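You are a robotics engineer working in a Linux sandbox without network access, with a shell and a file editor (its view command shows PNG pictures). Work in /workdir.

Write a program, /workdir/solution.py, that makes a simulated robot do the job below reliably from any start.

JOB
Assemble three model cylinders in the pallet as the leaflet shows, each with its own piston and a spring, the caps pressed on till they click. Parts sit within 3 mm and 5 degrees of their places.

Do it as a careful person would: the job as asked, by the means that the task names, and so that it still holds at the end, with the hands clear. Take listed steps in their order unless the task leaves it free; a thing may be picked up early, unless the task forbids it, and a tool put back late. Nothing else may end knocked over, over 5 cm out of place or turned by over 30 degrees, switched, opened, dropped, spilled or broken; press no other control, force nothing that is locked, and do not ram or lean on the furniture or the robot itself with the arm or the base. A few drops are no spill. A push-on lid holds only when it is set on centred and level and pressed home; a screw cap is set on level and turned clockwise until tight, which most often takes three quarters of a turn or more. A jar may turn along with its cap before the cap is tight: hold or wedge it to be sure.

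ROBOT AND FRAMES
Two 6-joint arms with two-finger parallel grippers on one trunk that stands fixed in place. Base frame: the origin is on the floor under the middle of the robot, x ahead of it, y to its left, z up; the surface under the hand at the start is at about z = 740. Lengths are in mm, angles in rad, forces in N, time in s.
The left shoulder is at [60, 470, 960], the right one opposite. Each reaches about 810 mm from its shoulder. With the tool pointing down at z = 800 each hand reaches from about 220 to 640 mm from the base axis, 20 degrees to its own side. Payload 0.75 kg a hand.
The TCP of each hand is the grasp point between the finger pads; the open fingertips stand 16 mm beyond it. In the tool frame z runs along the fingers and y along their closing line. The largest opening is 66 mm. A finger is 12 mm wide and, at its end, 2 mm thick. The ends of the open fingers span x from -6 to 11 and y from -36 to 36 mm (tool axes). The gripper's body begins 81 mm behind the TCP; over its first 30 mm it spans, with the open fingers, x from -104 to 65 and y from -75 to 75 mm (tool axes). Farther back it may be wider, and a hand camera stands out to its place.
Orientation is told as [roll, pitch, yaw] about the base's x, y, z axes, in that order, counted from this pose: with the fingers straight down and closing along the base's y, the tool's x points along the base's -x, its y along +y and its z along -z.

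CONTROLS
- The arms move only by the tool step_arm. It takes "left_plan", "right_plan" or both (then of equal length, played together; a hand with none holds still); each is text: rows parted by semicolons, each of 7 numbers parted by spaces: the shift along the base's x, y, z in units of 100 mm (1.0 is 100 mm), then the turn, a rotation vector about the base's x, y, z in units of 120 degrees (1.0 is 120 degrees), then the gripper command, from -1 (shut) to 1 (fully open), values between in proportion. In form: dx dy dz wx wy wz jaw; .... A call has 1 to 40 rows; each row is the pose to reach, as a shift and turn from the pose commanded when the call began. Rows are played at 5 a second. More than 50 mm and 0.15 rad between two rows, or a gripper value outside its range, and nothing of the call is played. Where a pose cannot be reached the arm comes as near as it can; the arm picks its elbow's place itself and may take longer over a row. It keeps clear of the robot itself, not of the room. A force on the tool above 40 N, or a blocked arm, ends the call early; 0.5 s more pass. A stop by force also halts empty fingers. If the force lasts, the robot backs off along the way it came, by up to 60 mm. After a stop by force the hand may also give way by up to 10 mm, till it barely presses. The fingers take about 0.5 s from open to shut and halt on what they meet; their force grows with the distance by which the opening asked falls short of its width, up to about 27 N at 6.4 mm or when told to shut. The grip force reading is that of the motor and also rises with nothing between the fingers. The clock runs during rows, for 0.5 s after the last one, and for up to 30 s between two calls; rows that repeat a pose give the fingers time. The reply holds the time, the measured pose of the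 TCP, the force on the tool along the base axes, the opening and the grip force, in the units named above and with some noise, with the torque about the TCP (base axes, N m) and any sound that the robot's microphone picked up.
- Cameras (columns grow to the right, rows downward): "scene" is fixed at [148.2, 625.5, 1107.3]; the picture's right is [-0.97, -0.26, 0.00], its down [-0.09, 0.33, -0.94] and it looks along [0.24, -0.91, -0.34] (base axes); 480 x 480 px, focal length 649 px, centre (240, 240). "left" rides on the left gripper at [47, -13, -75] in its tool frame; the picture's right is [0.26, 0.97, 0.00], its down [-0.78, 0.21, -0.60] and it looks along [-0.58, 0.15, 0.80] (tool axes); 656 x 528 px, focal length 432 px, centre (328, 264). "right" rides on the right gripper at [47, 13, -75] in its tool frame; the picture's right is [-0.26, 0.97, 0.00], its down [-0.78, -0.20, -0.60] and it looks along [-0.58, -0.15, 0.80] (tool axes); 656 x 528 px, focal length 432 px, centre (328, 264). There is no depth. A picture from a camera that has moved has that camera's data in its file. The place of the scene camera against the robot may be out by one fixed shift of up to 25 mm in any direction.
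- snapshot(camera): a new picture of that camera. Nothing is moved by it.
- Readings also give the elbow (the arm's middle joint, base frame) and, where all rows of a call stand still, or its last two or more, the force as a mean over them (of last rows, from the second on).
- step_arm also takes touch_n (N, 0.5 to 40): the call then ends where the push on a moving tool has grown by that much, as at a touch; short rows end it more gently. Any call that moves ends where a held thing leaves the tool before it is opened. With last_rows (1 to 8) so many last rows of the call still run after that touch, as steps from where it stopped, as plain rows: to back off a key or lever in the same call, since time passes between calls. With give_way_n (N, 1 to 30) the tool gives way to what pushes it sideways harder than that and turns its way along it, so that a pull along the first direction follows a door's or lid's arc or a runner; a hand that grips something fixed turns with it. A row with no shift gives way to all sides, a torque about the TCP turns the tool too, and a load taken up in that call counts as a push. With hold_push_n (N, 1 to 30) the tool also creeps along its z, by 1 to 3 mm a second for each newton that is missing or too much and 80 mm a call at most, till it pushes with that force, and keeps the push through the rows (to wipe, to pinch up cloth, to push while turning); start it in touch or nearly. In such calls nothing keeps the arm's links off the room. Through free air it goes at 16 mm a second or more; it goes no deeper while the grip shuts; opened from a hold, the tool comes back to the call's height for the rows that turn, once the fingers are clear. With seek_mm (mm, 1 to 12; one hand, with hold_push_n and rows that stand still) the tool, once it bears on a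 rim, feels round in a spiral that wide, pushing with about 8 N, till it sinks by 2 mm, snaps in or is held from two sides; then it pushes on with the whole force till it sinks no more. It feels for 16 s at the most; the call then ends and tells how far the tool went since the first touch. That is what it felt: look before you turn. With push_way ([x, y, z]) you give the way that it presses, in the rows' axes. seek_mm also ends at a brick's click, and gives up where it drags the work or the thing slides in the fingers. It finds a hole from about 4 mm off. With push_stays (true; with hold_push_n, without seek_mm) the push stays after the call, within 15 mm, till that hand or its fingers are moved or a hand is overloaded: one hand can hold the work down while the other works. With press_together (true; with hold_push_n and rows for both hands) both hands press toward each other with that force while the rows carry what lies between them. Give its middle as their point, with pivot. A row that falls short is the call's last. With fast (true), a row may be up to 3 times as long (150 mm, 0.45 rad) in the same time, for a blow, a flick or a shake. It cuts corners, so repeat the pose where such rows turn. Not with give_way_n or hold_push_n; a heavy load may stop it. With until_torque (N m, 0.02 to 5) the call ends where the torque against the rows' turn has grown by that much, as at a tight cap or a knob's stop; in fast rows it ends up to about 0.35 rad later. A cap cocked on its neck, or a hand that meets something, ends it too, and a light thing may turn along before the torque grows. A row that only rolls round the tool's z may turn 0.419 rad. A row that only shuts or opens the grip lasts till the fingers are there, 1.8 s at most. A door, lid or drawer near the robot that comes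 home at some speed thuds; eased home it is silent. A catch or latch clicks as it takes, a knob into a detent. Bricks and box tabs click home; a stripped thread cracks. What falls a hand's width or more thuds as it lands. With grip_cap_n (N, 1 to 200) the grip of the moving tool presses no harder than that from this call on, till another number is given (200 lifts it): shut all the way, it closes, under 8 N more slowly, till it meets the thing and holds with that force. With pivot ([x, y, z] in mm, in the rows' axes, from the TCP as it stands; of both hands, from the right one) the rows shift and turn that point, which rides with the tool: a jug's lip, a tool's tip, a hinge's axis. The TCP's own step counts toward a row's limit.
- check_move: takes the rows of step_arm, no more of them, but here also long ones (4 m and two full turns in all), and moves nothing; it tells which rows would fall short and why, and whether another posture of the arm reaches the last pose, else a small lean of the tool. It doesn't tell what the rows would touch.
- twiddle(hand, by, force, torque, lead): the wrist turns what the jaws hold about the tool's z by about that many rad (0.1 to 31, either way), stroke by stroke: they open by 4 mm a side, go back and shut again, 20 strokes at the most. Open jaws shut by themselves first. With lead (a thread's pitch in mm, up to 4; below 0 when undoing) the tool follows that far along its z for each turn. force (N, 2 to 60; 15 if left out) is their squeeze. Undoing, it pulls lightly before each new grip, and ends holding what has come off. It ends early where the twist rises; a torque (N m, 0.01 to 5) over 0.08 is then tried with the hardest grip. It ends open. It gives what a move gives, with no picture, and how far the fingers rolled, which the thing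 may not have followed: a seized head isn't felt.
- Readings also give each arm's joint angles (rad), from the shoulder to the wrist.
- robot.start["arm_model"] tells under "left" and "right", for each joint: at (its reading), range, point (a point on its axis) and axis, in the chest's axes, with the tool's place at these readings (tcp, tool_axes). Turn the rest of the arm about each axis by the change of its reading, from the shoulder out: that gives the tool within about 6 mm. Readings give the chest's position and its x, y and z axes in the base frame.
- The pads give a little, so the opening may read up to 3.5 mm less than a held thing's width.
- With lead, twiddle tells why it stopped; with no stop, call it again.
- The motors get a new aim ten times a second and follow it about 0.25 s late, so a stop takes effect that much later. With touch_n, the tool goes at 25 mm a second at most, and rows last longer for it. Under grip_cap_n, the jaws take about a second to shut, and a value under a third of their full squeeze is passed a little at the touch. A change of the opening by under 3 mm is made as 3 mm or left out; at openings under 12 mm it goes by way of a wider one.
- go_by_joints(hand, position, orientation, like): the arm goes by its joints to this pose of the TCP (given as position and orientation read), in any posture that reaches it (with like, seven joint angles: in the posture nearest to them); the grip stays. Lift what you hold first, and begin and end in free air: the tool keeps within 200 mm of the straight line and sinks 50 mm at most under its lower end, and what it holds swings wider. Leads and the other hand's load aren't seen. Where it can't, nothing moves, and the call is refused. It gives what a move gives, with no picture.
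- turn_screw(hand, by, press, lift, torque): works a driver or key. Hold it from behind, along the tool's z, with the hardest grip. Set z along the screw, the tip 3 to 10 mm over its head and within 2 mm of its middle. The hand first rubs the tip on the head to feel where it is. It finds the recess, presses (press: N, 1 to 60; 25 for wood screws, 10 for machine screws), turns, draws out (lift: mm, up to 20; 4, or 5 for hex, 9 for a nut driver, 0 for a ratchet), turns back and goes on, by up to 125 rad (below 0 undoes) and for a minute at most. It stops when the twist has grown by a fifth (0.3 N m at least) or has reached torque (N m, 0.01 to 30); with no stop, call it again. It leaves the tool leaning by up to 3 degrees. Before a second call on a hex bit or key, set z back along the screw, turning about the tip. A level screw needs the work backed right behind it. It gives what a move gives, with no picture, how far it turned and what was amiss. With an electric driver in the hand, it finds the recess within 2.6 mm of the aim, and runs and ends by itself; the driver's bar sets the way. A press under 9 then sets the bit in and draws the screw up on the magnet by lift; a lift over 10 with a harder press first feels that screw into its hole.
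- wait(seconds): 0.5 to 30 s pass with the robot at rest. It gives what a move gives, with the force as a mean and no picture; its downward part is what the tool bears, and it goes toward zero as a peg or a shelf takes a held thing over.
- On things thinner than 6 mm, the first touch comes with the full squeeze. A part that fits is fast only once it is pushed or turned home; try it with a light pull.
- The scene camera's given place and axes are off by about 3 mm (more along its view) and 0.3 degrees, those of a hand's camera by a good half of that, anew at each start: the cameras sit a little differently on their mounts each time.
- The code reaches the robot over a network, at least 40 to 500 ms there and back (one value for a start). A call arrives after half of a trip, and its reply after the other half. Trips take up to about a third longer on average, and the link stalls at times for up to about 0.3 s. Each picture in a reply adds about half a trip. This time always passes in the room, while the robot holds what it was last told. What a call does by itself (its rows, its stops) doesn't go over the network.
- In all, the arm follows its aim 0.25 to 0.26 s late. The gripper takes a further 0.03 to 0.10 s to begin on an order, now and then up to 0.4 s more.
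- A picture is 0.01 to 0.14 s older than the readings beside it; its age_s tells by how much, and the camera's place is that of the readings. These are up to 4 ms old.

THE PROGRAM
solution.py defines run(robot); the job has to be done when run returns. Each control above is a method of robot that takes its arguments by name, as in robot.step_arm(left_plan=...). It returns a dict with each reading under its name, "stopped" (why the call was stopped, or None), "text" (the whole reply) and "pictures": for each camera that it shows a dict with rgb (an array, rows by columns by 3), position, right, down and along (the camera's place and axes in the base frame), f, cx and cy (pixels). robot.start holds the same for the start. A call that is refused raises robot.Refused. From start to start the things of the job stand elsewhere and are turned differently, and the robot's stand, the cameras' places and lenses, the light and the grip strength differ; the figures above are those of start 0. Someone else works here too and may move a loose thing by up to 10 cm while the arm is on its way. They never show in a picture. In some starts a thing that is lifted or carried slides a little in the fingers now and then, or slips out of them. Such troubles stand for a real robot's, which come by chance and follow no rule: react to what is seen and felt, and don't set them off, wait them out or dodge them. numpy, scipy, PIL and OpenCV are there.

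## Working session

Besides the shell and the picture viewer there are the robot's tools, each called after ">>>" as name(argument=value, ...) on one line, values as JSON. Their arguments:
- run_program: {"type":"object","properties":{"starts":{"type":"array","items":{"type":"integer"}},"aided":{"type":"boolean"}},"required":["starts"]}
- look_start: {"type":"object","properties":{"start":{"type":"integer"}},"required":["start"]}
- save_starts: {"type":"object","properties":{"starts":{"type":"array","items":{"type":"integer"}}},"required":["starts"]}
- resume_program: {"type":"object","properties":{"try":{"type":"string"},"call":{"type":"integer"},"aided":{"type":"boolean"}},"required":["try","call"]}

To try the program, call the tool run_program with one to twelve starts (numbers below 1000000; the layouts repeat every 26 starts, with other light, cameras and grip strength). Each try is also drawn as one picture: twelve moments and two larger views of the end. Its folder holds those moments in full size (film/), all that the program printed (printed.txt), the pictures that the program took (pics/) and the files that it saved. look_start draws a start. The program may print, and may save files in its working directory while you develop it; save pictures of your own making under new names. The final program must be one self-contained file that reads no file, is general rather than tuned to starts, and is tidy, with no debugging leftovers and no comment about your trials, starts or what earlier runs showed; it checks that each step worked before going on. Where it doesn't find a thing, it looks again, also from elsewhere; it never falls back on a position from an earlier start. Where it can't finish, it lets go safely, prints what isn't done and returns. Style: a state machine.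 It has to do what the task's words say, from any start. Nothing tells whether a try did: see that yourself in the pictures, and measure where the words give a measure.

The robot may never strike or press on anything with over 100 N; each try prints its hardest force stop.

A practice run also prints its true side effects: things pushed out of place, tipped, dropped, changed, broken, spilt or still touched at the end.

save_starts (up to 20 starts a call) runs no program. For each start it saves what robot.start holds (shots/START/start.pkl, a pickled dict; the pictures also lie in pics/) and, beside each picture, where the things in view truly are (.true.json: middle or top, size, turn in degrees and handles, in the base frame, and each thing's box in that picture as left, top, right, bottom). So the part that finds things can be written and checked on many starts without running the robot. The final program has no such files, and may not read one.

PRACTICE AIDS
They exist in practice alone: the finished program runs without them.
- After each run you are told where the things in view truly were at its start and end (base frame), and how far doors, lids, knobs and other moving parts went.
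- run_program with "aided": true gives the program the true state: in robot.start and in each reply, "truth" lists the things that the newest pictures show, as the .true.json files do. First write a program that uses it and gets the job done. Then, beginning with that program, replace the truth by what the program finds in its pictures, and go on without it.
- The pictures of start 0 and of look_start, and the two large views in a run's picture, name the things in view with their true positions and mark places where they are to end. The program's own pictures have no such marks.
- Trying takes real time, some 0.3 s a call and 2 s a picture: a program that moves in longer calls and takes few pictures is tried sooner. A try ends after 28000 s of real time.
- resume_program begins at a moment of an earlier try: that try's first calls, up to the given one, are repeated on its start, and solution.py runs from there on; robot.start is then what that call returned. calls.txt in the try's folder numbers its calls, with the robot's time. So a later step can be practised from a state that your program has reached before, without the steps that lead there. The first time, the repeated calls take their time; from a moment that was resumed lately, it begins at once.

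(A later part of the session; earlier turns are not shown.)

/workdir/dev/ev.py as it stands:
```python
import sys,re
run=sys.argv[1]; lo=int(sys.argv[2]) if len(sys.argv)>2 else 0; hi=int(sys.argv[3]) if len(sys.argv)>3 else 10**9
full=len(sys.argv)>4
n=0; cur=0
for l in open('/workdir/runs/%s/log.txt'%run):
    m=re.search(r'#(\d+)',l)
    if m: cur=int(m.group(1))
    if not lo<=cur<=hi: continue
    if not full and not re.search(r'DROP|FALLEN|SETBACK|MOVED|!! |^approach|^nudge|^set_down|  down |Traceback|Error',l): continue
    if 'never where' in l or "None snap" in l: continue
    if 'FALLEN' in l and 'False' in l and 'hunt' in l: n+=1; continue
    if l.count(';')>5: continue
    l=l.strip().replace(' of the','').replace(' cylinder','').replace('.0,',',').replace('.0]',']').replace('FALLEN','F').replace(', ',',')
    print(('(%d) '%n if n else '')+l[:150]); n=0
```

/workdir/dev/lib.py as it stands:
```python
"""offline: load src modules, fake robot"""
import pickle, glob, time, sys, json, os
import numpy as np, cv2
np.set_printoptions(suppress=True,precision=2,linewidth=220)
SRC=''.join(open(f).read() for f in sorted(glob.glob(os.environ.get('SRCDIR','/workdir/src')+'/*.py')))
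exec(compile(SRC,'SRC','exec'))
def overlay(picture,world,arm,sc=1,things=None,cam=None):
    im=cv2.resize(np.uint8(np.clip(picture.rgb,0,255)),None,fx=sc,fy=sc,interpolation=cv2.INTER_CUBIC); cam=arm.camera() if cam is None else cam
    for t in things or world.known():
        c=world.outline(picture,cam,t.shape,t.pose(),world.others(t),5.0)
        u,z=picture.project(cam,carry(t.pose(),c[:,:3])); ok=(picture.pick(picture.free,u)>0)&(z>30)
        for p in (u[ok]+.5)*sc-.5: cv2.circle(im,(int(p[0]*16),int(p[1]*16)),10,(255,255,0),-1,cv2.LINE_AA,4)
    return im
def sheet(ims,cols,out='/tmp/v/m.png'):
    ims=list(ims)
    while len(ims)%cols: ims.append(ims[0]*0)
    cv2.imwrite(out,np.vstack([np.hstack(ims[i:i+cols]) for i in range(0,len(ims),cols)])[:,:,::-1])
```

```bash
cd /workdir && cat src/b_vision.py
```

```text
# ---------------------------------------------------------------- pictures

TIP = np.array([3.5, 0.0, 15.9])        # middle of the fingertips' ends, in the tool frame
TOE = np.array([7.0, 0.0, 15.9])        # their lowest corner, when the hand leans


def camera_pose(shot):
    return frame(shot["position"], squared(np.c_[shot["right"], shot["down"], shot["along"]]))


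def doubled(direction):
    """A picture's direction at twice its angle, so that opposite ones are alike."""
    x, y = direction.T
    return np.array([x * x - y * y, 2 * x * y]).T


def finger_edges(gap):
    """The fingers' outline in the tool frame; the last column tells the brighter side."""
    edges = []
    for sign in (1, -1):
        def at(x, out, z):
            return np.array([x, sign * (gap / 2 + out), z])
        edges += [line(at(7.0, 0, 15.9), at(0.0, 0, 15.9), 0.9, -sign),
                  line(at(-2.1, 0.2, 13.9), at(-16, 4.02, -25), 1.7, -sign),
                  line(at(8.8, 3.4, 13.7), at(14.75, 15.4, -15), 1.3, sign)]
    return np.vstack(edges)


class Picture:
    """One hand camera picture, with its edges and colours."""

    def __init__(self, shot):
        self.f, self.centre = shot["f"], np.array([shot["cx"], shot["cy"]]) - 0.5
        self.rgb = cv2.GaussianBlur(np.asarray(shot["rgb"], np.float32), (0, 0), 0.7)
        self.size = np.array(self.rgb.shape[1::-1])
        self.tone = 12 * np.sqrt(self.rgb + 25)
        self.free = np.ones(self.rgb.shape[:2], np.float32)
        self.fields, self.tints = {}, {}

    def project(self, camera, points):
        local = carry_back(camera, points)
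        depth = np.maximum(local[..., 2:], 1.0)
        return self.centre + self.f * local[..., :2] / depth, local[..., 2]

    def normals(self, camera, points, tangents):
        """Pixels, the curve's normals there, and pixels gained per mm of a point's shift."""
        pixels, depth = self.project(camera, points)
        along = unit(self.project(camera, points + 0.1 * tangents)[0] - pixels)
        normal = np.c_[along[:, 1], -along[:, 0]]
        pull = np.c_[normal * self.f, -((pixels - self.centre) * normal).sum(1)]
        return pixels, normal, pull / np.maximum(depth, 1.0)[:, None] @ camera[:3, :3].T

    def hide_fingers(self, mount, gap):
        hidden = np.zeros(self.rgb.shape[:2], np.uint8)
        corners = np.array([[8.4, 0, 16], [8.4, 2.5, 16], [13.5, 13, -9], [27, 24, -38],
                            [10, 60, -55], [-23, 6, -45], [-1.4, 0, 16]]) + [0, gap / 2, 0]
        for sign in (1, -1):
            cv2.fillPoly(hidden, [np.int32(self.project(mount, corners * [1, sign, 1])[0])], 1)
        self.free = 1 - cv2.dilate(hidden, np.ones((7, 7), np.uint8)).astype(np.float32)
        self.free[:3] = self.free[-3:] = self.free[:, :3] = self.free[:, -3:] = 0

    def pick(self, image, pixels):
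        whole = np.clip(np.rint(pixels), 0, self.size - 1).astype(np.int32)
        return image[whole[..., 1], whole[..., 0]]

    def field(self, blur):
        """Edge direction as a doubled angle, of length 1 on a clear edge, and the free area."""
        if blur not in self.fields:
            tone = cv2.GaussianBlur(self.tone, (0, 0), 0.5 + blur / 4)
            dx, dy = (cv2.Sobel(tone, -1, a, 1 - a) / 8 for a in (1, 0))
            xx, xy, yy = (dx * dx).sum(2), (dx * dy).sum(2), (dy * dy).sum(2)
            floor = 3.0 + 4 * np.median(xx + yy)
            field = np.dstack([xx - yy, 2 * xy]) * (self.free / (xx + yy + floor))[..., None]
            self.fields[blur] = np.dstack([cv2.GaussianBlur(self.sift(field), (0, 0), blur), self.free])
        return self.fields[blur]

    def sift(self, field):
        return field

    def weights(self, pixels, normal, weight):
        """Columns of weights for an outline's points; the first one is for the whole outline."""
        return np.abs(weight)[:, None]

    def tint(self, colour):
        """1 where the picture has this colour."""
        if not self.tints:
            red, green, blue = np.moveaxis(self.rgb + 4, 2, 0)
            top, low = self.rgb.max(2) + 4, self.rgb.min(2) + 4
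            light = np.percentile(top[self.free > 0], 90)
            plain = low > 0.66 * top
            ripple = cv2.GaussianBlur(np.abs(cv2.Laplacian(cv2.GaussianBlur(self.tone.mean(2), (0, 0), 0.8), -1)), (0, 0), 2.5)
            self.tints = {
                "red": (red > 1.7 * green) & (red > 1.6 * blue) & (green < 1.45 * blue) & (red > 60),
                "black": (top < 0.42 * light) & (top - low < 24),
                "silver": plain & (top > 0.42 * light),
                "wire": ripple > 0.6 + 2 * np.median(ripple),
                "cyan": (blue > 1.45 * red) & (green > 1.25 * red) & (blue > 0.5 * light),
                "blue": (blue > 1.25 * red) & (blue > 1.15 * green),
                "green": (green > 1.2 * red) & (green > 1.2 * blue)}
            self.tints = {name: mask * self.free for name, mask in self.tints.items()}
        return self.tints[colour]

    def outlined(self, pixels, colour, width):
        """Which pixels have enough edges of this colour round them to lie on a thing so wide."""
        edges = np.linalg.norm(self.field(2.5)[..., :2], axis=2) * cv2.dilate(self.tint(colour), np.ones((5, 5)))
        return self.pick(cv2.blur(edges, (int(width), int(width))), pixels) > 2.0 / width

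    def edges(self, pixels, normal, span, brighter=None):
        """Where the best edge within span pixels lies along each normal, and how strong it is."""
        steps = np.arange(-span - 1, span + 1.01, 0.5)
        path = pixels[:, None] + steps[None, :, None] * normal[:, None]
        along = np.c_[-normal[:, 1], normal[:, 0]][:, None]
        profile = 0
        for offset in (-1.5, 0, 1.5):
            where = (path + offset * along).astype(np.float32)
            profile = profile + cv2.remap(self.rgb, where[..., 0], where[..., 1], cv2.INTER_LINEAR,
                                          borderMode=cv2.BORDER_REPLICATE) / 3
        slope = profile[:, 2:] - profile[:, :-2]
        if brighter is None:
            strength = np.linalg.norm(slope, axis=2)
        else:
            strength = np.maximum(0, slope.sum(2) * brighter[:, None]) / 1.7
        before, here, after, steps = strength[:, :-2], strength[:, 1:-1], strength[:, 2:], steps[2:-2]
        merit = ((here >= before) & (here > after)) * np.sqrt(here) * np.exp(-(steps / span) ** 2)
        best = np.arange(len(pixels)), merit.argmax(1)
        bend = np.minimum(before[best] - 2 * here[best] + after[best], -1e-6)
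        offset = steps[best[1]] + np.clip(0.25 * (before[best] - after[best]) / bend, -0.3, 0.3)
        return pixels + offset[:, None] * normal, here[best] * (merit[best] > 0)

    def scores(self, camera, curve, patch, shifts, blur):
        """How well an outline (and the colour of a patch) fits at each of some shifts."""
        middle = shifts.mean(0)
        pixels, normal, _ = self.normals(camera, curve[:, :3] + middle, curve[:, 3:6])
        moved = np.float32(shifts @ camera[:3, :3]).T[:, :, None]

        def under(image, points):
            x, y, z = np.float32(carry_back(camera, points)).T[:, None] + moved
            zoom = np.float32(self.f) / np.maximum(z, 1)
            return cv2.remap(image, x * zoom + np.float32(self.centre[0]),
                             y * zoom + np.float32(self.centre[1]), cv2.INTER_NEAREST)

        weights = np.float32(self.weights(pixels, normal, curve[:, 6]))
        found = under(self.field(blur), curve[:, :3]).reshape(len(shifts), -1)
        wanted = np.float32(np.c_[doubled(normal), np.zeros(len(curve))])[..., None] * weights[:, None]
        score = (found @ wanted.reshape(-1, weights.shape[1])
                 / np.maximum(found[:, 2::3] @ weights, 0.6 * weights.sum(0)))
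        score = (score[:, 0] + score.min(1)) / 2
        if patch.colour:
            share = (under(self.tint(patch.colour), patch.points).sum(1)
                     / np.maximum(under(self.free, patch.points).sum(1), 1))
            score = score * patch.gain * np.clip(1 - (patch.needed - share) / (1.2 - patch.needed), 0, 1)
        return score

    def fit_mount(self, given, gap):
        """The camera's true place on the hand, from the fingers' outline, or None."""
        edges = finger_edges(gap)
        twist, spread = np.zeros(6), np.array([3, 3, 4, 0.005, 0.005, 0.005])
        for span in (22, 12, 6, 3):
            pixels, normal, _ = self.normals(nudged(given, twist), edges[:, :3], edges[:, 3:6])
            found, strength = self.edges(pixels, normal, span, edges[:, 6])

            def misfit(scaled):
                seen = self.project(nudged(given, scaled * spread), edges[:, :3])[0]
                return np.r_[((seen - found) * normal).sum(1)[strength > 6], scaled]
            result = least_squares(misfit, twist / spread, loss="soft_l1", f_scale=0.3)
            twist = result.x * spread
        return nudged(given, twist) if (np.abs(result.fun) < 0.6).sum() > 0.7 * len(edges) else None


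class Sifted(Picture):
    """A picture in which to find what is new: without soft shadows and the known things' edges."""
    WAYS = np.array([[np.cos(angle), np.sin(angle)] for angle in np.arange(6) * np.pi / 3])

    def __init__(self, picture):
        vars(self).update(vars(picture), free=picture.free.copy(), fields={}, tints={})
        self.tone = 1.5 * (self.tone - cv2.GaussianBlur(self.tone, (0, 0), 3.0))
        self.ruled = np.zeros((*self.free.shape, 2), np.float32)

    @staticmethod
    def paint(image, corners, value, width):
        hull = cv2.convexHull(np.int32(np.rint(corners)))
        cv2.fillConvexPoly(image, hull, value)
        cv2.polylines(image, [hull], True, value, width)

    def cover(self, corners):
        """Nothing between these corners counts."""
        self.paint(self.free, corners, 0.0, 5)

    def rule_out(self, corners):
        """No edge between these corners counts that runs as from the first to the second."""
        self.paint(self.ruled, corners, doubled(unit(corners[1] - corners[0])).tolist(), 6)

    def sift(self, field):
        return field * np.clip(2.7 + 3.3 * (unit(field) * self.ruled).sum(2, keepdims=True), 0, 1)

    def weights(self, pixels, normal, weight):
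        """Curves that fall together count once, and there is a column for each way of edge."""
        apart, double = pixels[:, None] - pixels, doubled(normal)
        near = np.exp(-(apart * normal).sum(2) ** 2 / 12 - (apart ** 2).sum(2) / 100)
        weight = np.abs(weight) / (near * np.maximum(double @ double.T, 0)).sum(1).clip(1)
        return weight[:, None] * np.c_[np.ones(len(weight)), 1 + double @ self.WAYS.T]


# ---------------------------------------------------------------- what is known of the room

RESTING = np.array([30, 30, 0.1, 0.001, 0.001, 0.1])    # doubt about a thing that stands level
SEEN, FOUND, PLAIN = 0.3, 0.35, 0.52    # least score of a thing: where expected, near there, anywhere


class Thing:
    """A part, tray or pallet. Its pose is kept in the frame of its holder, if it has one."""

    def __init__(self, name, shape, world):
        self.name, self.shape = name, shape
        self.local, self.holder = None, None
        self.last_place, self.refuted = None, []
        self.slot = world.enrol(self, np.zeros(6))

    def correct(self, change):
        if self.local is not None:
            self.local = nudged(self.local, change)

    def pose(self):
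        return self.local if self.holder is None else self.holder.pose() @ self.local

    def place(self):
        return self.pose()[:3, 3]

    def middle(self):
        return carry(self.pose(), self.shape.middle)

    def forget(self):
        if self.local is not None:
            self.last_place, self.local, self.holder = self.middle(), None, None

    def held(self):
        return isinstance(self.holder, Arm)

    def sensitivity(self, size):
        """The thing's twist per unit of each of the filter's states."""
        matrix = np.zeros((6, size))
        if self.holder is None:
            matrix[:, self.slot] = np.eye(6)
            return matrix
        holder = self.holder.pose()
        matrix[:, self.slot] = both(holder[:3, :3])
        return matrix + lever(self.place() - holder[:3, 3]) @ self.holder.sensitivity(size)


class World:
    """A Kalman filter over the arms' errors and the things' poses."""

    def __init__(self):
        self.members, self.things = [], []
        self.cov = np.zeros((0, 0))

    def enrol(self, member, spread):
        first = len(self.cov)
        self.cov = np.pad(self.cov, (0, len(spread)))
        slot = np.arange(first, len(self.cov))
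        self.cov[slot, slot] = np.square(spread)
        self.members.append(member)
        return slot

    def add(self, name, shape):
        self.things.append(Thing(name, shape, self))
        return self.things[-1]

    def known(self):
        return [thing for thing in self.things if thing.local is not None]

    def put(self, thing, pose, spread, holder=None):
        """Starts a thing's pose afresh."""
        thing.local = pose if holder is None else np.linalg.inv(holder.pose()) @ pose
        thing.holder = holder
        self.cov[thing.slot, :] = self.cov[:, thing.slot] = 0
        self.loosen(thing, spread)

    def loosen(self, thing, spread):
        """Adds doubt, told along the base's axes."""
        axes = np.eye(6) if thing.holder is None else both(thing.holder.pose()[:3, :3])
        self.cov[np.ix_(thing.slot, thing.slot)] += axes.T @ np.diag(np.square(spread)) @ axes

    def remember(self):
        return self.cov.copy(), [dict(vars(member)) for member in self.members]

    def restore(self, memory):
        self.cov = memory[0].copy()
        for member, values in zip(self.members, memory[1]):
            vars(member).update(values)

    def narrow(self, matrix, spread):
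        """Takes in that these sums of the states are about zero."""
        link = self.cov @ matrix.T
        self.cov = self.cov - link @ np.linalg.solve(matrix @ link + spread ** 2 * np.eye(len(matrix)), link.T)

    def fade(self, member, slot, values, spread, kept):
        """Lets some of a member's states drift back toward zero."""
        self.cov[slot, :] *= kept
        self.cov[:, slot] *= kept
        self.cov[slot, slot] += (1 - kept ** 2) * np.square(spread)
        change = np.zeros(len(self.cov))
        change[slot] = (kept - 1) * values
        member.correct(change[member.slot])

    def relative(self, thing, arm):
        """The thing's twist as the hand sees it, per unit of each state."""
        size = len(self.cov)
        return (thing.sensitivity(size)
                - lever(thing.place() - arm.pose()[:3, 3]) @ arm.sensitivity(size))

    def doubt(self, thing, arm):
        matrix = self.relative(thing, arm)
        return np.sqrt(np.maximum(np.diag(matrix @ self.cov @ matrix.T), 0))

    def outline(self, picture, camera, shape, pose, others=(), pixels_apart=7.0):
        """A shape's outline in its own frame, less what it or other things hide."""
        eye = carry_back(pose, camera[:3, 3])
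        step = pixels_apart * np.linalg.norm(eye) / picture.f
        curve = np.vstack(shape.outline(eye, step))
        march = np.r_[0.9, 1.8, np.arange(3, 45, 2.0), np.arange(45, 120, 3.5)]
        rays = curve[:, None, :3] + march[:, None] * unit(eye - curve[:, None, :3])
        shown = ~shape.solid(rays[:, :24], -0.35).any(1)
        rays = carry(pose, rays)
        for other in others:
            near = np.linalg.norm(rays[:, ::4] - other.place(), axis=2).min(1) < other.shape.reach + 8
            if near.any():
                shown[near] &= ~other.shape.solid(carry_back(other.pose(), rays[near]), 0.7).any(1)
        return curve[shown]

    def match(self, picture, camera, shape, pose, shifts, turns, blur, others=()):
        """The best of the pose's shifted and turned copies, and its score."""
        middle, best = shifted(pose, shifts.mean(0)), (pose, 0.0)
        curve = self.outline(picture, camera, shape, middle, others, 9.0)
        patch = shape.patch(carry_back(middle, camera[:3, 3]))
        for vector in turns if len(curve) > 5 else ():
            trial = nudged(pose, np.r_[0, 0, 0, vector])
            score = picture.scores(camera, np.column_stack([*placed(trial, curve), curve[:, 6]]),
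                                   patch._replace(points=carry(trial, patch.points)), shifts, blur)
            if score.max() > best[1]:
                best = (shifted(trial, shifts[score.argmax()]), float(score.max()))
        return best

    def in_view(self, picture, camera, shape, pose):
        """The share of a shape's outline that lies in the free part of the picture."""
        curve = np.vstack(shape.outline(carry_back(pose, camera[:3, 3]), 4.0))
        pixels, depth = picture.project(camera, carry(pose, curve[:, :3]))
        return float(np.mean(picture.pick(picture.free, pixels) * (depth > 40) * (depth < 520)))

    def fit(self, picture, arm, guesses, span=4.0):
        """Takes in a picture. guesses maps each thing to use to its rough pose in it."""
        camera = arm.camera()
        curves, pixels = {}, {}
        for thing, guess in guesses.items():
            others = [other for other in self.known() if other is not thing]
            curve = self.outline(picture, camera, thing.shape, guess, others)
            where = picture.normals(camera, *placed(guess, curve))
            shown = (picture.pick(picture.free, where[0]) > 0) & (curve[:, 6] > 0)
            if shown.sum() > 5:
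                curves[thing], pixels[thing] = curve[shown], (where[0][shown], where[1][shown])
        size = len(self.cov)
        total, agreed = np.zeros(size), {}
        weights = np.zeros((size, size))
        spans = [span * 0.7 ** k for k in range(8) if span * 0.7 ** k > 2.2] + [2.2, 2.0, 1.6]
        for stage, span in enumerate(spans if curves else ()):
            found = {thing: picture.edges(*pixels[thing], span) for thing in curves}
            for again in range(3):
                weights, pull = np.zeros((size, size)), np.zeros(size)
                for thing, curve in curves.items():
                    pose, (edge, strength) = thing.pose(), found[thing]
                    points, tangents = placed(pose, curve)
                    seen, normal, gain = picture.normals(arm.camera(), points, tangents)
                    miss = ((edge - seen) * normal).sum(1)
                    doubtful = ((edge - pixels[thing][0]) * normal).sum(1) if stage + again == 0 else miss
                    weight = (curve[:, 6] * strength ** 2 / (strength ** 2 + 36)
                              / (1 + (3.5 * doubtful / span) ** 2) / 0.9 ** 2)
                    rows = np.c_[gain, np.cross(points - pose[:3, 3], gain)]
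                    matrix = self.relative(thing, arm)
                    weights += matrix.T @ (rows.T @ (rows * weight[:, None])) @ matrix
                    pull += matrix.T @ (rows.T @ (weight * miss))
                    agreed[thing] = float(np.mean((np.abs(miss) < 0.9) & (strength > 3)))
                    if again == 2:
                        pixels[thing] = (seen, normal)
                step = np.linalg.solve(np.eye(size) + self.cov @ weights,
                                       self.cov @ (pull + weights @ total)) - total
                for member in self.members:
                    member.correct(step[member.slot])
                total += step
        cov = np.linalg.solve(np.eye(size) + self.cov @ weights, self.cov)
        self.cov = (cov + cov.T) / 2
        return agreed
```

```bash
cd /workdir && python3 dev/show.py 021_start23 2 55 480 38 38r 40 40r
```

```text
(no output)
```

View /tmp/v/m.png

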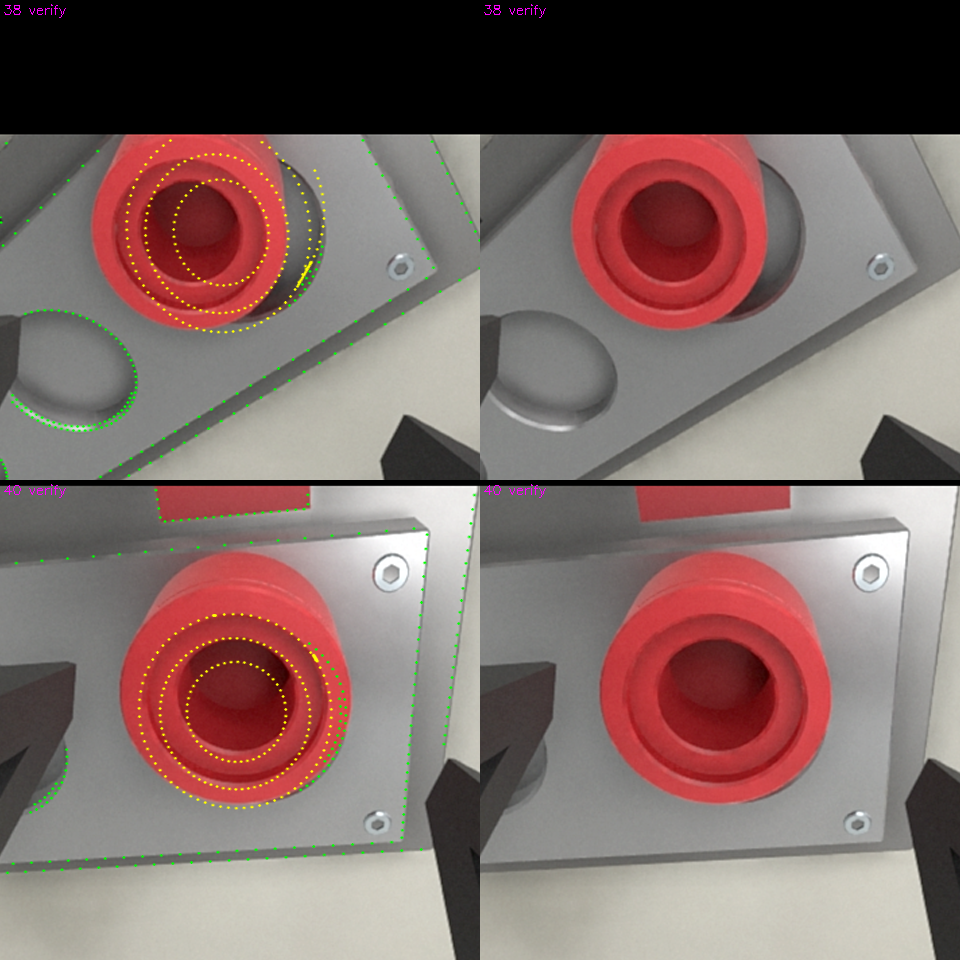

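```bash
cd /workdir && cat dev/hook.py | head -120; grep -h "MOVED.*verify" runs/01[6-9]*/log.txt runs/02*/log.txt | cut -c1-140 | tail -40
```

```text
# ================================================================ development hook
import pickle, time, traceback, os
np.set_printoptions(suppress=True, precision=2, linewidth=220)
LOG, LOOKS, SAVES = [], [], {}
OUT = open('log.txt', 'w')
def say(*a): print(*a, file=OUT, flush=True)
def shout(*a): say(*a); print(*a)
class Spy:
    def __init__(s, robot):
        s.r = robot; s.start = robot.start; s.Refused = robot.Refused; LOG.append(('start', {}, dict(robot.start))); s.t = 0; s.truth = None
    def __getattr__(s, n):
        def f(**k):
            r = getattr(s.r, n)(**k); r = dict(r)
            if 'pictures' in r and r['pictures']:
                keep = dict(r, pictures={c: {a: b for a, b in p.items() if a != 'rgb'} for c, p in r['pictures'].items()})
            else: keep = r
            LOG.append((n, k, keep)); s.t = r.get('t', s.t)
            if r.get('stopped') or r.get('heard'): (say if r.get('heard') == 'snap' and not r.get('stopped') else shout)('   !! #%d' % (len(LOG) - 1), r.get('stopped'), r.get('heard'))
            return r
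        return f
def hooked(robot, body):
    spy = Spy(robot); job = Job(spy); scores = {}
    refine, fit, look, play, ease, push, recon, setback = Bench.refine, World.fit, Bench.look, Arm.play, Arm.ease, Arm.push, Bench.reconsider, Job.setback
    rec = []
    def refine2(s, picture, camera, thing, pose, reach):
        r = refine(s, picture, camera, thing, pose, reach); scores[thing.name] = r[1]; rec.append(r[1]); return r
    agreed = {}
    def record(s, arm):
        LOOKS.append(dict(i=max(i for i, c in enumerate(LOG) if c[0] == 'snapshot'), side=arm.side, cam=arm.camera(), mount=arm.mount, gap=arm.gap, tool=arm.pose(), error=arm.error.copy(), state=job.now, part=job.part and job.part.name,
                          poses={t.name: t.pose() for t in s.known()}, held=[t.name for t in s.known() if t.held()], scores=dict(scores), agreed=dict(agreed)))
    def fit2(s, picture, arm, guesses, span=4.0):
        r = fit(s, picture, arm, guesses, span); agreed.update({t.name: v for t, v in r.items()}); record(s, arm)
        return r
    def where():
        p = job.part
        return ' off' + str((p.place() - job.seat(0)).round(1)) + ' sl%.1f' % slant(p.pose()) if p.holder is not None and not job.takers else ''
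    def look2(s, arm):
        scores.clear(); agreed.clear(); before = job.part is not None and job.part.local is not None and job.part.local.copy()
        r = look(s, arm); p = job.part; txt = ''
        if p is not None and p.local is not None:
            h = job.hosts[p]
            txt = 'part s%.2f a%.2f host s%.2f a%.2f' % (scores.get(p.name, -1), agreed.get(p.name, -1), scores.get(h.name, -1), agreed.get(h.name, -1))
            d = twist_between(before, p.local); txt += ' d' + str(np.r_[d[:3], np.degrees(d[3:5])].round(1)) + where()
        say('   look #%d %s n%d gap %.1f %s' % (len(LOG) - 1, arm.side[0], len(r[1]), arm.gap, txt))
        return r
    def recon2(s, picture, arm, part, shifts, turns):
        before = part.local.copy(); rec.clear(); r = recon(s, picture, arm, part, shifts, turns); d = twist_between(before, part.local); scores[part.name] = r; record(s, arm)
        if np.abs(d).max() > 1e-9: say('   MOVED #%d %s %s %.2f->%.2f d%s%s' % (len(LOG) - 1, job.now, part.name, rec[0], rec[1], np.r_[d[:3], np.degrees(d[3:5])].round(1), where()))
        else: say('   same %.2f %.2f' % (rec[0], rec[1]))
        return r
    def play2(s, path, **k):
        q0 = s.q
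        try: play(s, path, **k)
        finally: LOG[-1][2].update(q0=q0, q=s.q, cmd=s.command, side=s.side, last=path[-1], peak=path[-2] if len(path) > 1 else None, goal=s.goal, pose=s.pose(), kind=traceback.extract_stack()[-2].name)
    def ease2(s, *a):
        ease(s, *a)
        say('   ease #%d err' % (len(LOG) - 1), (s.pose()[:3, 3] - s.goal[:3, 3]).round(1), 'F%.0f' % s.force, where() if job.part.held() else '')
    travel = Arm.travel
    def travel2(s, *a, **k):
        travel(s, *a, **k)
        if k.get('stride') == 1.2: say('   glide #%d err' % (len(LOG) - 1), (s.pose()[:3, 3] - s.goal[:3, 3]).round(1), 'F%.0f' % s.force, where() if job.part.held() else '')
    Arm.travel = travel2
    fallen = Bench.find_fallen
    def fallen2(s, arm, part, *a, **k):
        t0 = time.process_time(); n = len(LOOKS); r = fallen(s, arm, part, *a, **k); del LOOKS[n:]; record(s, arm)
        T = [(t['centre'], t['tilt']) for t in LOG[LOOKS[-1]['i']][2].get('truth', []) if part.shape.kind in t['name'] and (t['tilt'] > 3 or r and level_distance(np.array(t['centre']), part.middle()) < 20)]
        say('   FALLEN #%d %s %.0fs' % (len(LOG) - 1, job.now, time.process_time() - t0), r and (part.middle().round().tolist(), round(slant(part.pose()))), T)
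        return r
    Bench.find_fallen = fallen2
    down = Job.setting_down
    def down2(s):
        t0 = time.process_time(); r = down(s); p = r @ s.part.local
        say('   down %.1fs lam %.0f tool %.0f head %.0f tilt %.0f at' % (time.process_time() - t0, np.degrees(lean_in(s.part.local)), 180 - slant(r), np.degrees(np.arctan2(-r[0, 1], r[1, 1])), slant(p)), p[:3, 3].round(), 'low %.0f' % (p[2, 3] + s.part.shape.lowest(p[2, 2]))); return r
    Job.setting_down = down2
    def push2(s, force):
        push(s, force); say('   push #%d %.0f F%.1f toe' % (len(LOG) - 1, force, s.force), (carry(s.pose(), TOE) - job.seat(0)).round(1))
    def setback2(s, reason):
        if reason != 'it is out of reach': say('   SETBACK #%d %s %s: %s' % (len(LOG) - 1, job.now, job.part.name, reason))
        setback(s, reason)
    Bench.refine, World.fit, Bench.look, Arm.play, Arm.ease, Arm.push, Bench.reconsider, Job.setback = refine2, fit2, look2, play2, ease2, push2, recon2, setback2
    job.now = None
    for name in STATES:
        def wrap(name, f):
            def g(*a):
                job.now = name
                say('%s #%d t=%.0f %s' % (name, len(LOG) - 1, spy.t, (job.part.name if job.part else '') if name == 'plan' else
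                      '%s lean %.0f open %.0f aside %s sl%.0f' % (job.arm.side, np.degrees(job.lean), job.opening, job.takers and len(job.takers), slant(job.part.pose())) if name == 'approach' else ''))
                if name in ('choose', 'plan', 'miss', 'recover'): SAVES[len(LOG) - 1] = freeze(job)
                return f(*a)
            return g
        if hasattr(job, name): setattr(job, name, wrap(name, getattr(job, name)))
    try: body(job, spy)
    except Exception: shout(traceback.format_exc())
    finally:
        say(';'.join('%s %s' % (t.name, t.place().round(1)) for t in job.bench.known())); print('calls %d t %.0f cpu %.0f' % (len(LOG), spy.t, time.process_time()), {k: open('log.txt').read().count(k) for k in ('SETBACK', 'MOVED', 'FALLEN', 'set_down')})
        pickle.dump(LOG, open('log.pkl', 'wb')); pickle.dump(LOOKS, open('looks.pkl', 'wb')); pickle.dump(SAVES, open('saves.pkl', 'wb'))
def freeze(job):
    b = job.bench; import copy
    return copy.deepcopy(dict(cov=b.cov, pockets=b.pockets, centre=b.centre, done=[p.name for p in job.done], part=job.part and job.part.name, arm=job.arm.side, state=job.now,
                things={t.name: (t.local, t.holder and (t.holder.side if t.held() else t.holder.name), t.last_place) for t in b.things},
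                arms={s: {k: vars(v) if k == 'droop' else v for k, v in vars(a).items() if k not in ('robot', 'world')} for s, a in job.arms.items()}))
def thaw(job, S):
    b = job.bench; b.cov = S['cov']; b.pockets = S['pockets']; b.centre = S.get('centre', S['things']['pallet'][0][:3, 3].copy()); N = {t.name: t for t in b.things}; N.update(job.arms)
    job.done = [N[n] for n in S['done']]; job.part = N.get(S['part']); job.arm = N[S['arm']]
    for n, (l, h, last) in S['things'].items(): N[n].local, N[n].holder, N[n].last_place = l, h and N[h], last
    for s, v in S['arms'].items(): v = dict(v); vars(job.arms[s].droop).update(v.pop('droop')); vars(job.arms[s]).update(v)
STATES = 'survey find_pallet choose miss hunt examine plan nudge approach pick lift bring put_aside set_down align insert release verify press recover give_up finish'.split()
def run(robot):
    hooked(robot, lambda job, spy: job.run())
   MOVED #1104 verify spring of the silver cylinder 0.28->0.61 d[ 0.8  1.  -0.6  1.  14.9] off[0.8 1.  4.4] sl15.0
   MOVED #1193 verify cap of the silver cylinder 0.33->0.46 d[-0.9  0.6 -4.8 14.5 -9.9] off[-1.9 -0.  17.5] sl18.2
   MOVED #258 verify spring of the silver cylinder 0.42->0.52 d[ -4.8  -3.1  15.9  -0.4 -12.8] off[-4.7 -2.9 21. ] sl12.8
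   MOVED #366 verify spring of the red cylinder 0.10->0.44 d[ -3.1  -4.4  20.2 -10.7  -0.1] off[-3.1 -3.6 25.5] sl10.9
   MOVED #329 verify spring of the silver cylinder 0.44->0.65 d[ -3.7  -2.3  18.9   4.9 -17.5] off[-3.4 -1.9 24.1] sl18.1
   MOVED #331 verify spring of the silver cylinder 0.32->0.43 d[-6.3  2.3 18.3 -3.1 -8. ] off[-7.9  1.5 37.3] sl24.8
   MOVED #333 verify spring of the silver cylinder 0.00->0.40 d[ -0.7   3.3  20.1 -15.3  13.1] off[-8.6  5.  57.3] sl19.0
   MOVED #108 verify piston of the black cylinder 0.69->0.87 d[  4.4  -4.7  -2.1 -10.9 -10.1] off[ 4.3 -4.9  0. ] sl14.9
   MOVED #70 verify silver body 0.26->0.41 d[ 0.8  3.7 -4.6 13.1 -2.2] off[-0.1  2.5 10. ] sl13.6
   MOVED #239 verify piston of the silver cylinder 0.05->0.39 d[ -1.6  -1.5  18.2   2.2 -15.2] off[-1.7 -1.4 20.1] sl15.4
   MOVED #320 verify spring of the black cylinder 0.27->0.39 d[  0.8  -1.    7.   10.3 -12.5] off[ 1.1 -0.9 12.1] sl16.1
   MOVED #399 verify spring of the red cylinder 0.31->0.47 d[ -2.7  -2.   18.7  13.6 -15.7] off[-2.8 -1.8 23.7] sl20.8
   MOVED #401 verify spring of the red cylinder 0.21->0.66 d[ -4.7   3.6  19.3  -2.8 -13.6] off[-6.7  2.8 39.7] sl30.9
   MOVED #38 verify red body 0.05->0.43 d[ -5.5  -2.    4.7 -11.3 -12.7] off[-5.8 -2.  19.6] sl17.1
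   MOVED #40 verify red body 0.46->0.82 d[-9.8  7.1  4.9 18.6  6.7] off[-15.5   1.4  23.1] sl5.6
   MOVED #38 verify red body 0.12->0.41 d[ -3.2   5.2   6.8   2.2 -16.7] off[-3.7  4.7 21.8] sl17.0
   MOVED #40 verify red body 0.15->0.54 d[  1.9  -1.4  -6.3   0.2 -14. ] off[ 0.9 -2.3  8.3] sl14.3
   MOVED #359 verify spring of the silver cylinder 0.32->0.60 d[  1.2  -4.   16.1  15.2 -16.3] off[ 0.1 -3.2 21.3] sl22.3
   MOVED #338 verify spring of the silver cylinder 0.32->0.56 d[ -3.9  -3.2  14.8  -1.7 -11.6] off[-3.6 -2.8 20. ] sl11.7
   MOVED #340 verify spring of the silver cylinder 0.29->0.52 d[ -4.8  -2.3  13.5 -13.2 -13.7] off[-4.3 -1.8 18.7] sl19.0
   MOVED #342 verify spring of the silver cylinder 0.45->0.68 d[ -1.2  -4.   17.3  17.6 -14.6] off[-0.9 -3.4 22.8] sl22.7
   MOVED #455 verify spring of the red cylinder 0.29->0.48 d[ -5.6  -4.8  21.9   7.8 -11.2] off[-5.5 -4.4 27.1] sl13.5
   MOVED #457 verify spring of the red cylinder 0.27->0.54 d[ -3.6  -2.   14.4  -7.7 -16.7] off[-3.3 -1.6 19.6] sl18.4
   MOVED #459 verify spring of the red cylinder 0.39->0.62 d[ -0.4  -3.5  15.7  15.7 -12.7] off[-0.1 -3.  21. ] sl20.1
   MOVED #501 verify cap of the red cylinder 0.13->0.82 d[ -6.4   0.4  -1.6  10.1 -10.6] off[-6.4  0.4 22.3] sl14.6
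```

```bash
cd /workdir && python3 dev/ev.py 021_start24 | cut -c1-150 | grep -v "^approach\|^down" | head -90
```

```text
DROP #36 red body row 19/23 at [-3. 65. 51.]
SETBACK #38 recover red body: the hand was stopped again and again
F #46 hunt 9s ([351,22,777],0) [([348,22,776],0)]
F #48 examine 10s ([351,21,777],0) [([348,22,776],0)]
DROP #83 silver body row 28/32 at [ -2. -61.  49.]
SETBACK #85 recover silver body: the hand was stopped again and again
F #94 hunt 19s ([351,-105,776],0) [([350,-106,776],0)]
F #96 examine 14s ([350,-106,776],0) [([350,-106,776],0)]
DROP #151 piston black row 16/23 at [-22.   5.  60.]
SETBACK #153 recover piston black: the hand was stopped again and again
F #162 hunt 15s ([298,-57,746],103) [([296,-57,746],104)]
F #164 examine 9s ([295,-57,746],104) [([296,-57,746],104)]
nudge #164 t=582
nudge-> #170 [295. -57. 746.] [ 0. 31.  0.]
F #172 hunt 13s ([288,-35,746],104) [([291,-34,746],104)]
F #174 examine 10s ([290,-34,746],104) [([291,-34,746],104)]
set_down #184 t=690
F #195 examine 8s ([282,44,750],0) [([282,47,749],0)]
F #202 hunt 13s ([282,44,749],0) [([282,47,749],0)]
F #204 examine 9s ([282,44,749],0) [([282,47,749],0)]
DROP #239 piston silver row 29/32 at [ -1. -63.  65.]
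SETBACK #241 recover piston silver: the hand was stopped again and again
DROP #256 piston red row 21/26 at [-6. 66. 63.]
SETBACK #258 recover piston red: the hand was stopped again and again
F #266 hunt 7s ([283,15,747],110) [([284,18,747],110)]
F #268 examine 8s ([283,16,747],109) [([284,18,747],110)]
nudge #268 t=981
nudge-> #274 [283.  16. 747.] [16. 27.  0.]
F #276 hunt 7s ([287,29,747],110) [([287,31,747],110)]
F #278 examine 8s ([287,29,747],110) [([287,31,747],110)]
set_down #287 t=1069
F #299 examine 7s ([318,348,749],0) [([318,348,749],0)]
DROP #334 spring silver row 16/22 at [-12. -63.  60.]
SETBACK #336 recover spring silver: the hand was stopped again and again
MOVED #338 verify spring silver 0.32->0.56 d[ -3.9  -3.2  14.8  -1.7 -11.6] off[-3.6 -2.8 20. ] sl11.7
MOVED #340 verify spring silver 0.29->0.52 d[ -4.8  -2.3  13.5 -13.2 -13.7] off[-4.3 -1.8 18.7] sl19.0
MOVED #342 verify spring silver 0.45->0.68 d[ -1.2  -4.   17.3  17.6 -14.6] off[-0.9 -3.4 22.8] sl22.7
F #344 hunt 11s ([304,-105,750],0) [([305,-104,746],0)]
F #346 examine 8s ([304,-106,750],0) [([305,-104,746],0)]
DROP #377 spring black row 24/28 at [-5.  4. 63.]
SETBACK #379 recover spring black: the hand was stopped again and again
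F #387 hunt 11s ([281,-39,748],91) [([278,-39,748],90)]
F #389 examine 7s ([281,-39,748],91) [([278,-39,748],90)]
nudge #389 t=1406
nudge-> #395 [281. -39. 748.] [27. 16.  0.]
F #397 hunt 9s ([289,-23,748],89) [([286,-22,748],90)]
F #399 examine 7s ([289,-23,748],90) [([286,-22,748],90)]
set_down #408 t=1498
DROP #451 spring red row 29/35 at [-8. 67. 63.]
SETBACK #453 recover spring red: the hand was stopped again and again
MOVED #455 verify spring red 0.29->0.48 d[ -5.6  -4.8  21.9   7.8 -11.2] off[-5.5 -4.4 27.1] sl13.5
MOVED #457 verify spring red 0.27->0.54 d[ -3.6  -2.   14.4  -7.7 -16.7] off[-3.3 -1.6 19.6] sl18.4
MOVED #459 verify spring red 0.39->0.62 d[ -0.4  -3.5  15.7  15.7 -12.7] off[-0.1 -3.  21. ] sl20.1
F #462 hunt 8s ([311,24,750],0) [([311,24,746],0)]
F #464 examine 7s ([311,25,750],0) [([311,24,746],0)]
DROP #497 cap red row 29/32 at [-4. 68. 67.]
SETBACK #499 recover cap red: the hand was stopped again and again
MOVED #501 verify cap red 0.13->0.82 d[ -6.4   0.4  -1.6  10.1 -10.6] off[-6.4  0.4 22.3] sl14.6
SETBACK #501 verify cap red: it would not sit in its place
(1) F #511 hunt 8s ([369,23,785],1) [([369,22,784],0)]
F #513 examine 21s ([369,24,785],5) [([369,22,784],0)]
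MOVED #524 lift cap red 0.59->0.70 d[-1.   0.2  0.4  1.   5.2] off[-10.2   0.1  46.6] sl1.2
DROP #562 cap silver row 19/25 at [-10. -59.  65.]
SETBACK #564 recover cap silver: the hand was stopped again and again
F #572 hunt 9s ([289,-101,744],0) [([289,-101,744],0)]
F #574 examine 13s ([289,-101,744],0) [([289,-101,744],0)]
DROP #621 cap black row 28/32 at [-5.  2. 66.]
SETBACK #623 recover cap black: the hand was stopped again and again
F #631 hunt 10s ([319,-43,750],29) [([319,-44,751],30)]
F #633 examine 13s ([319,-43,749],29) [([319,-44,751],30)]
```

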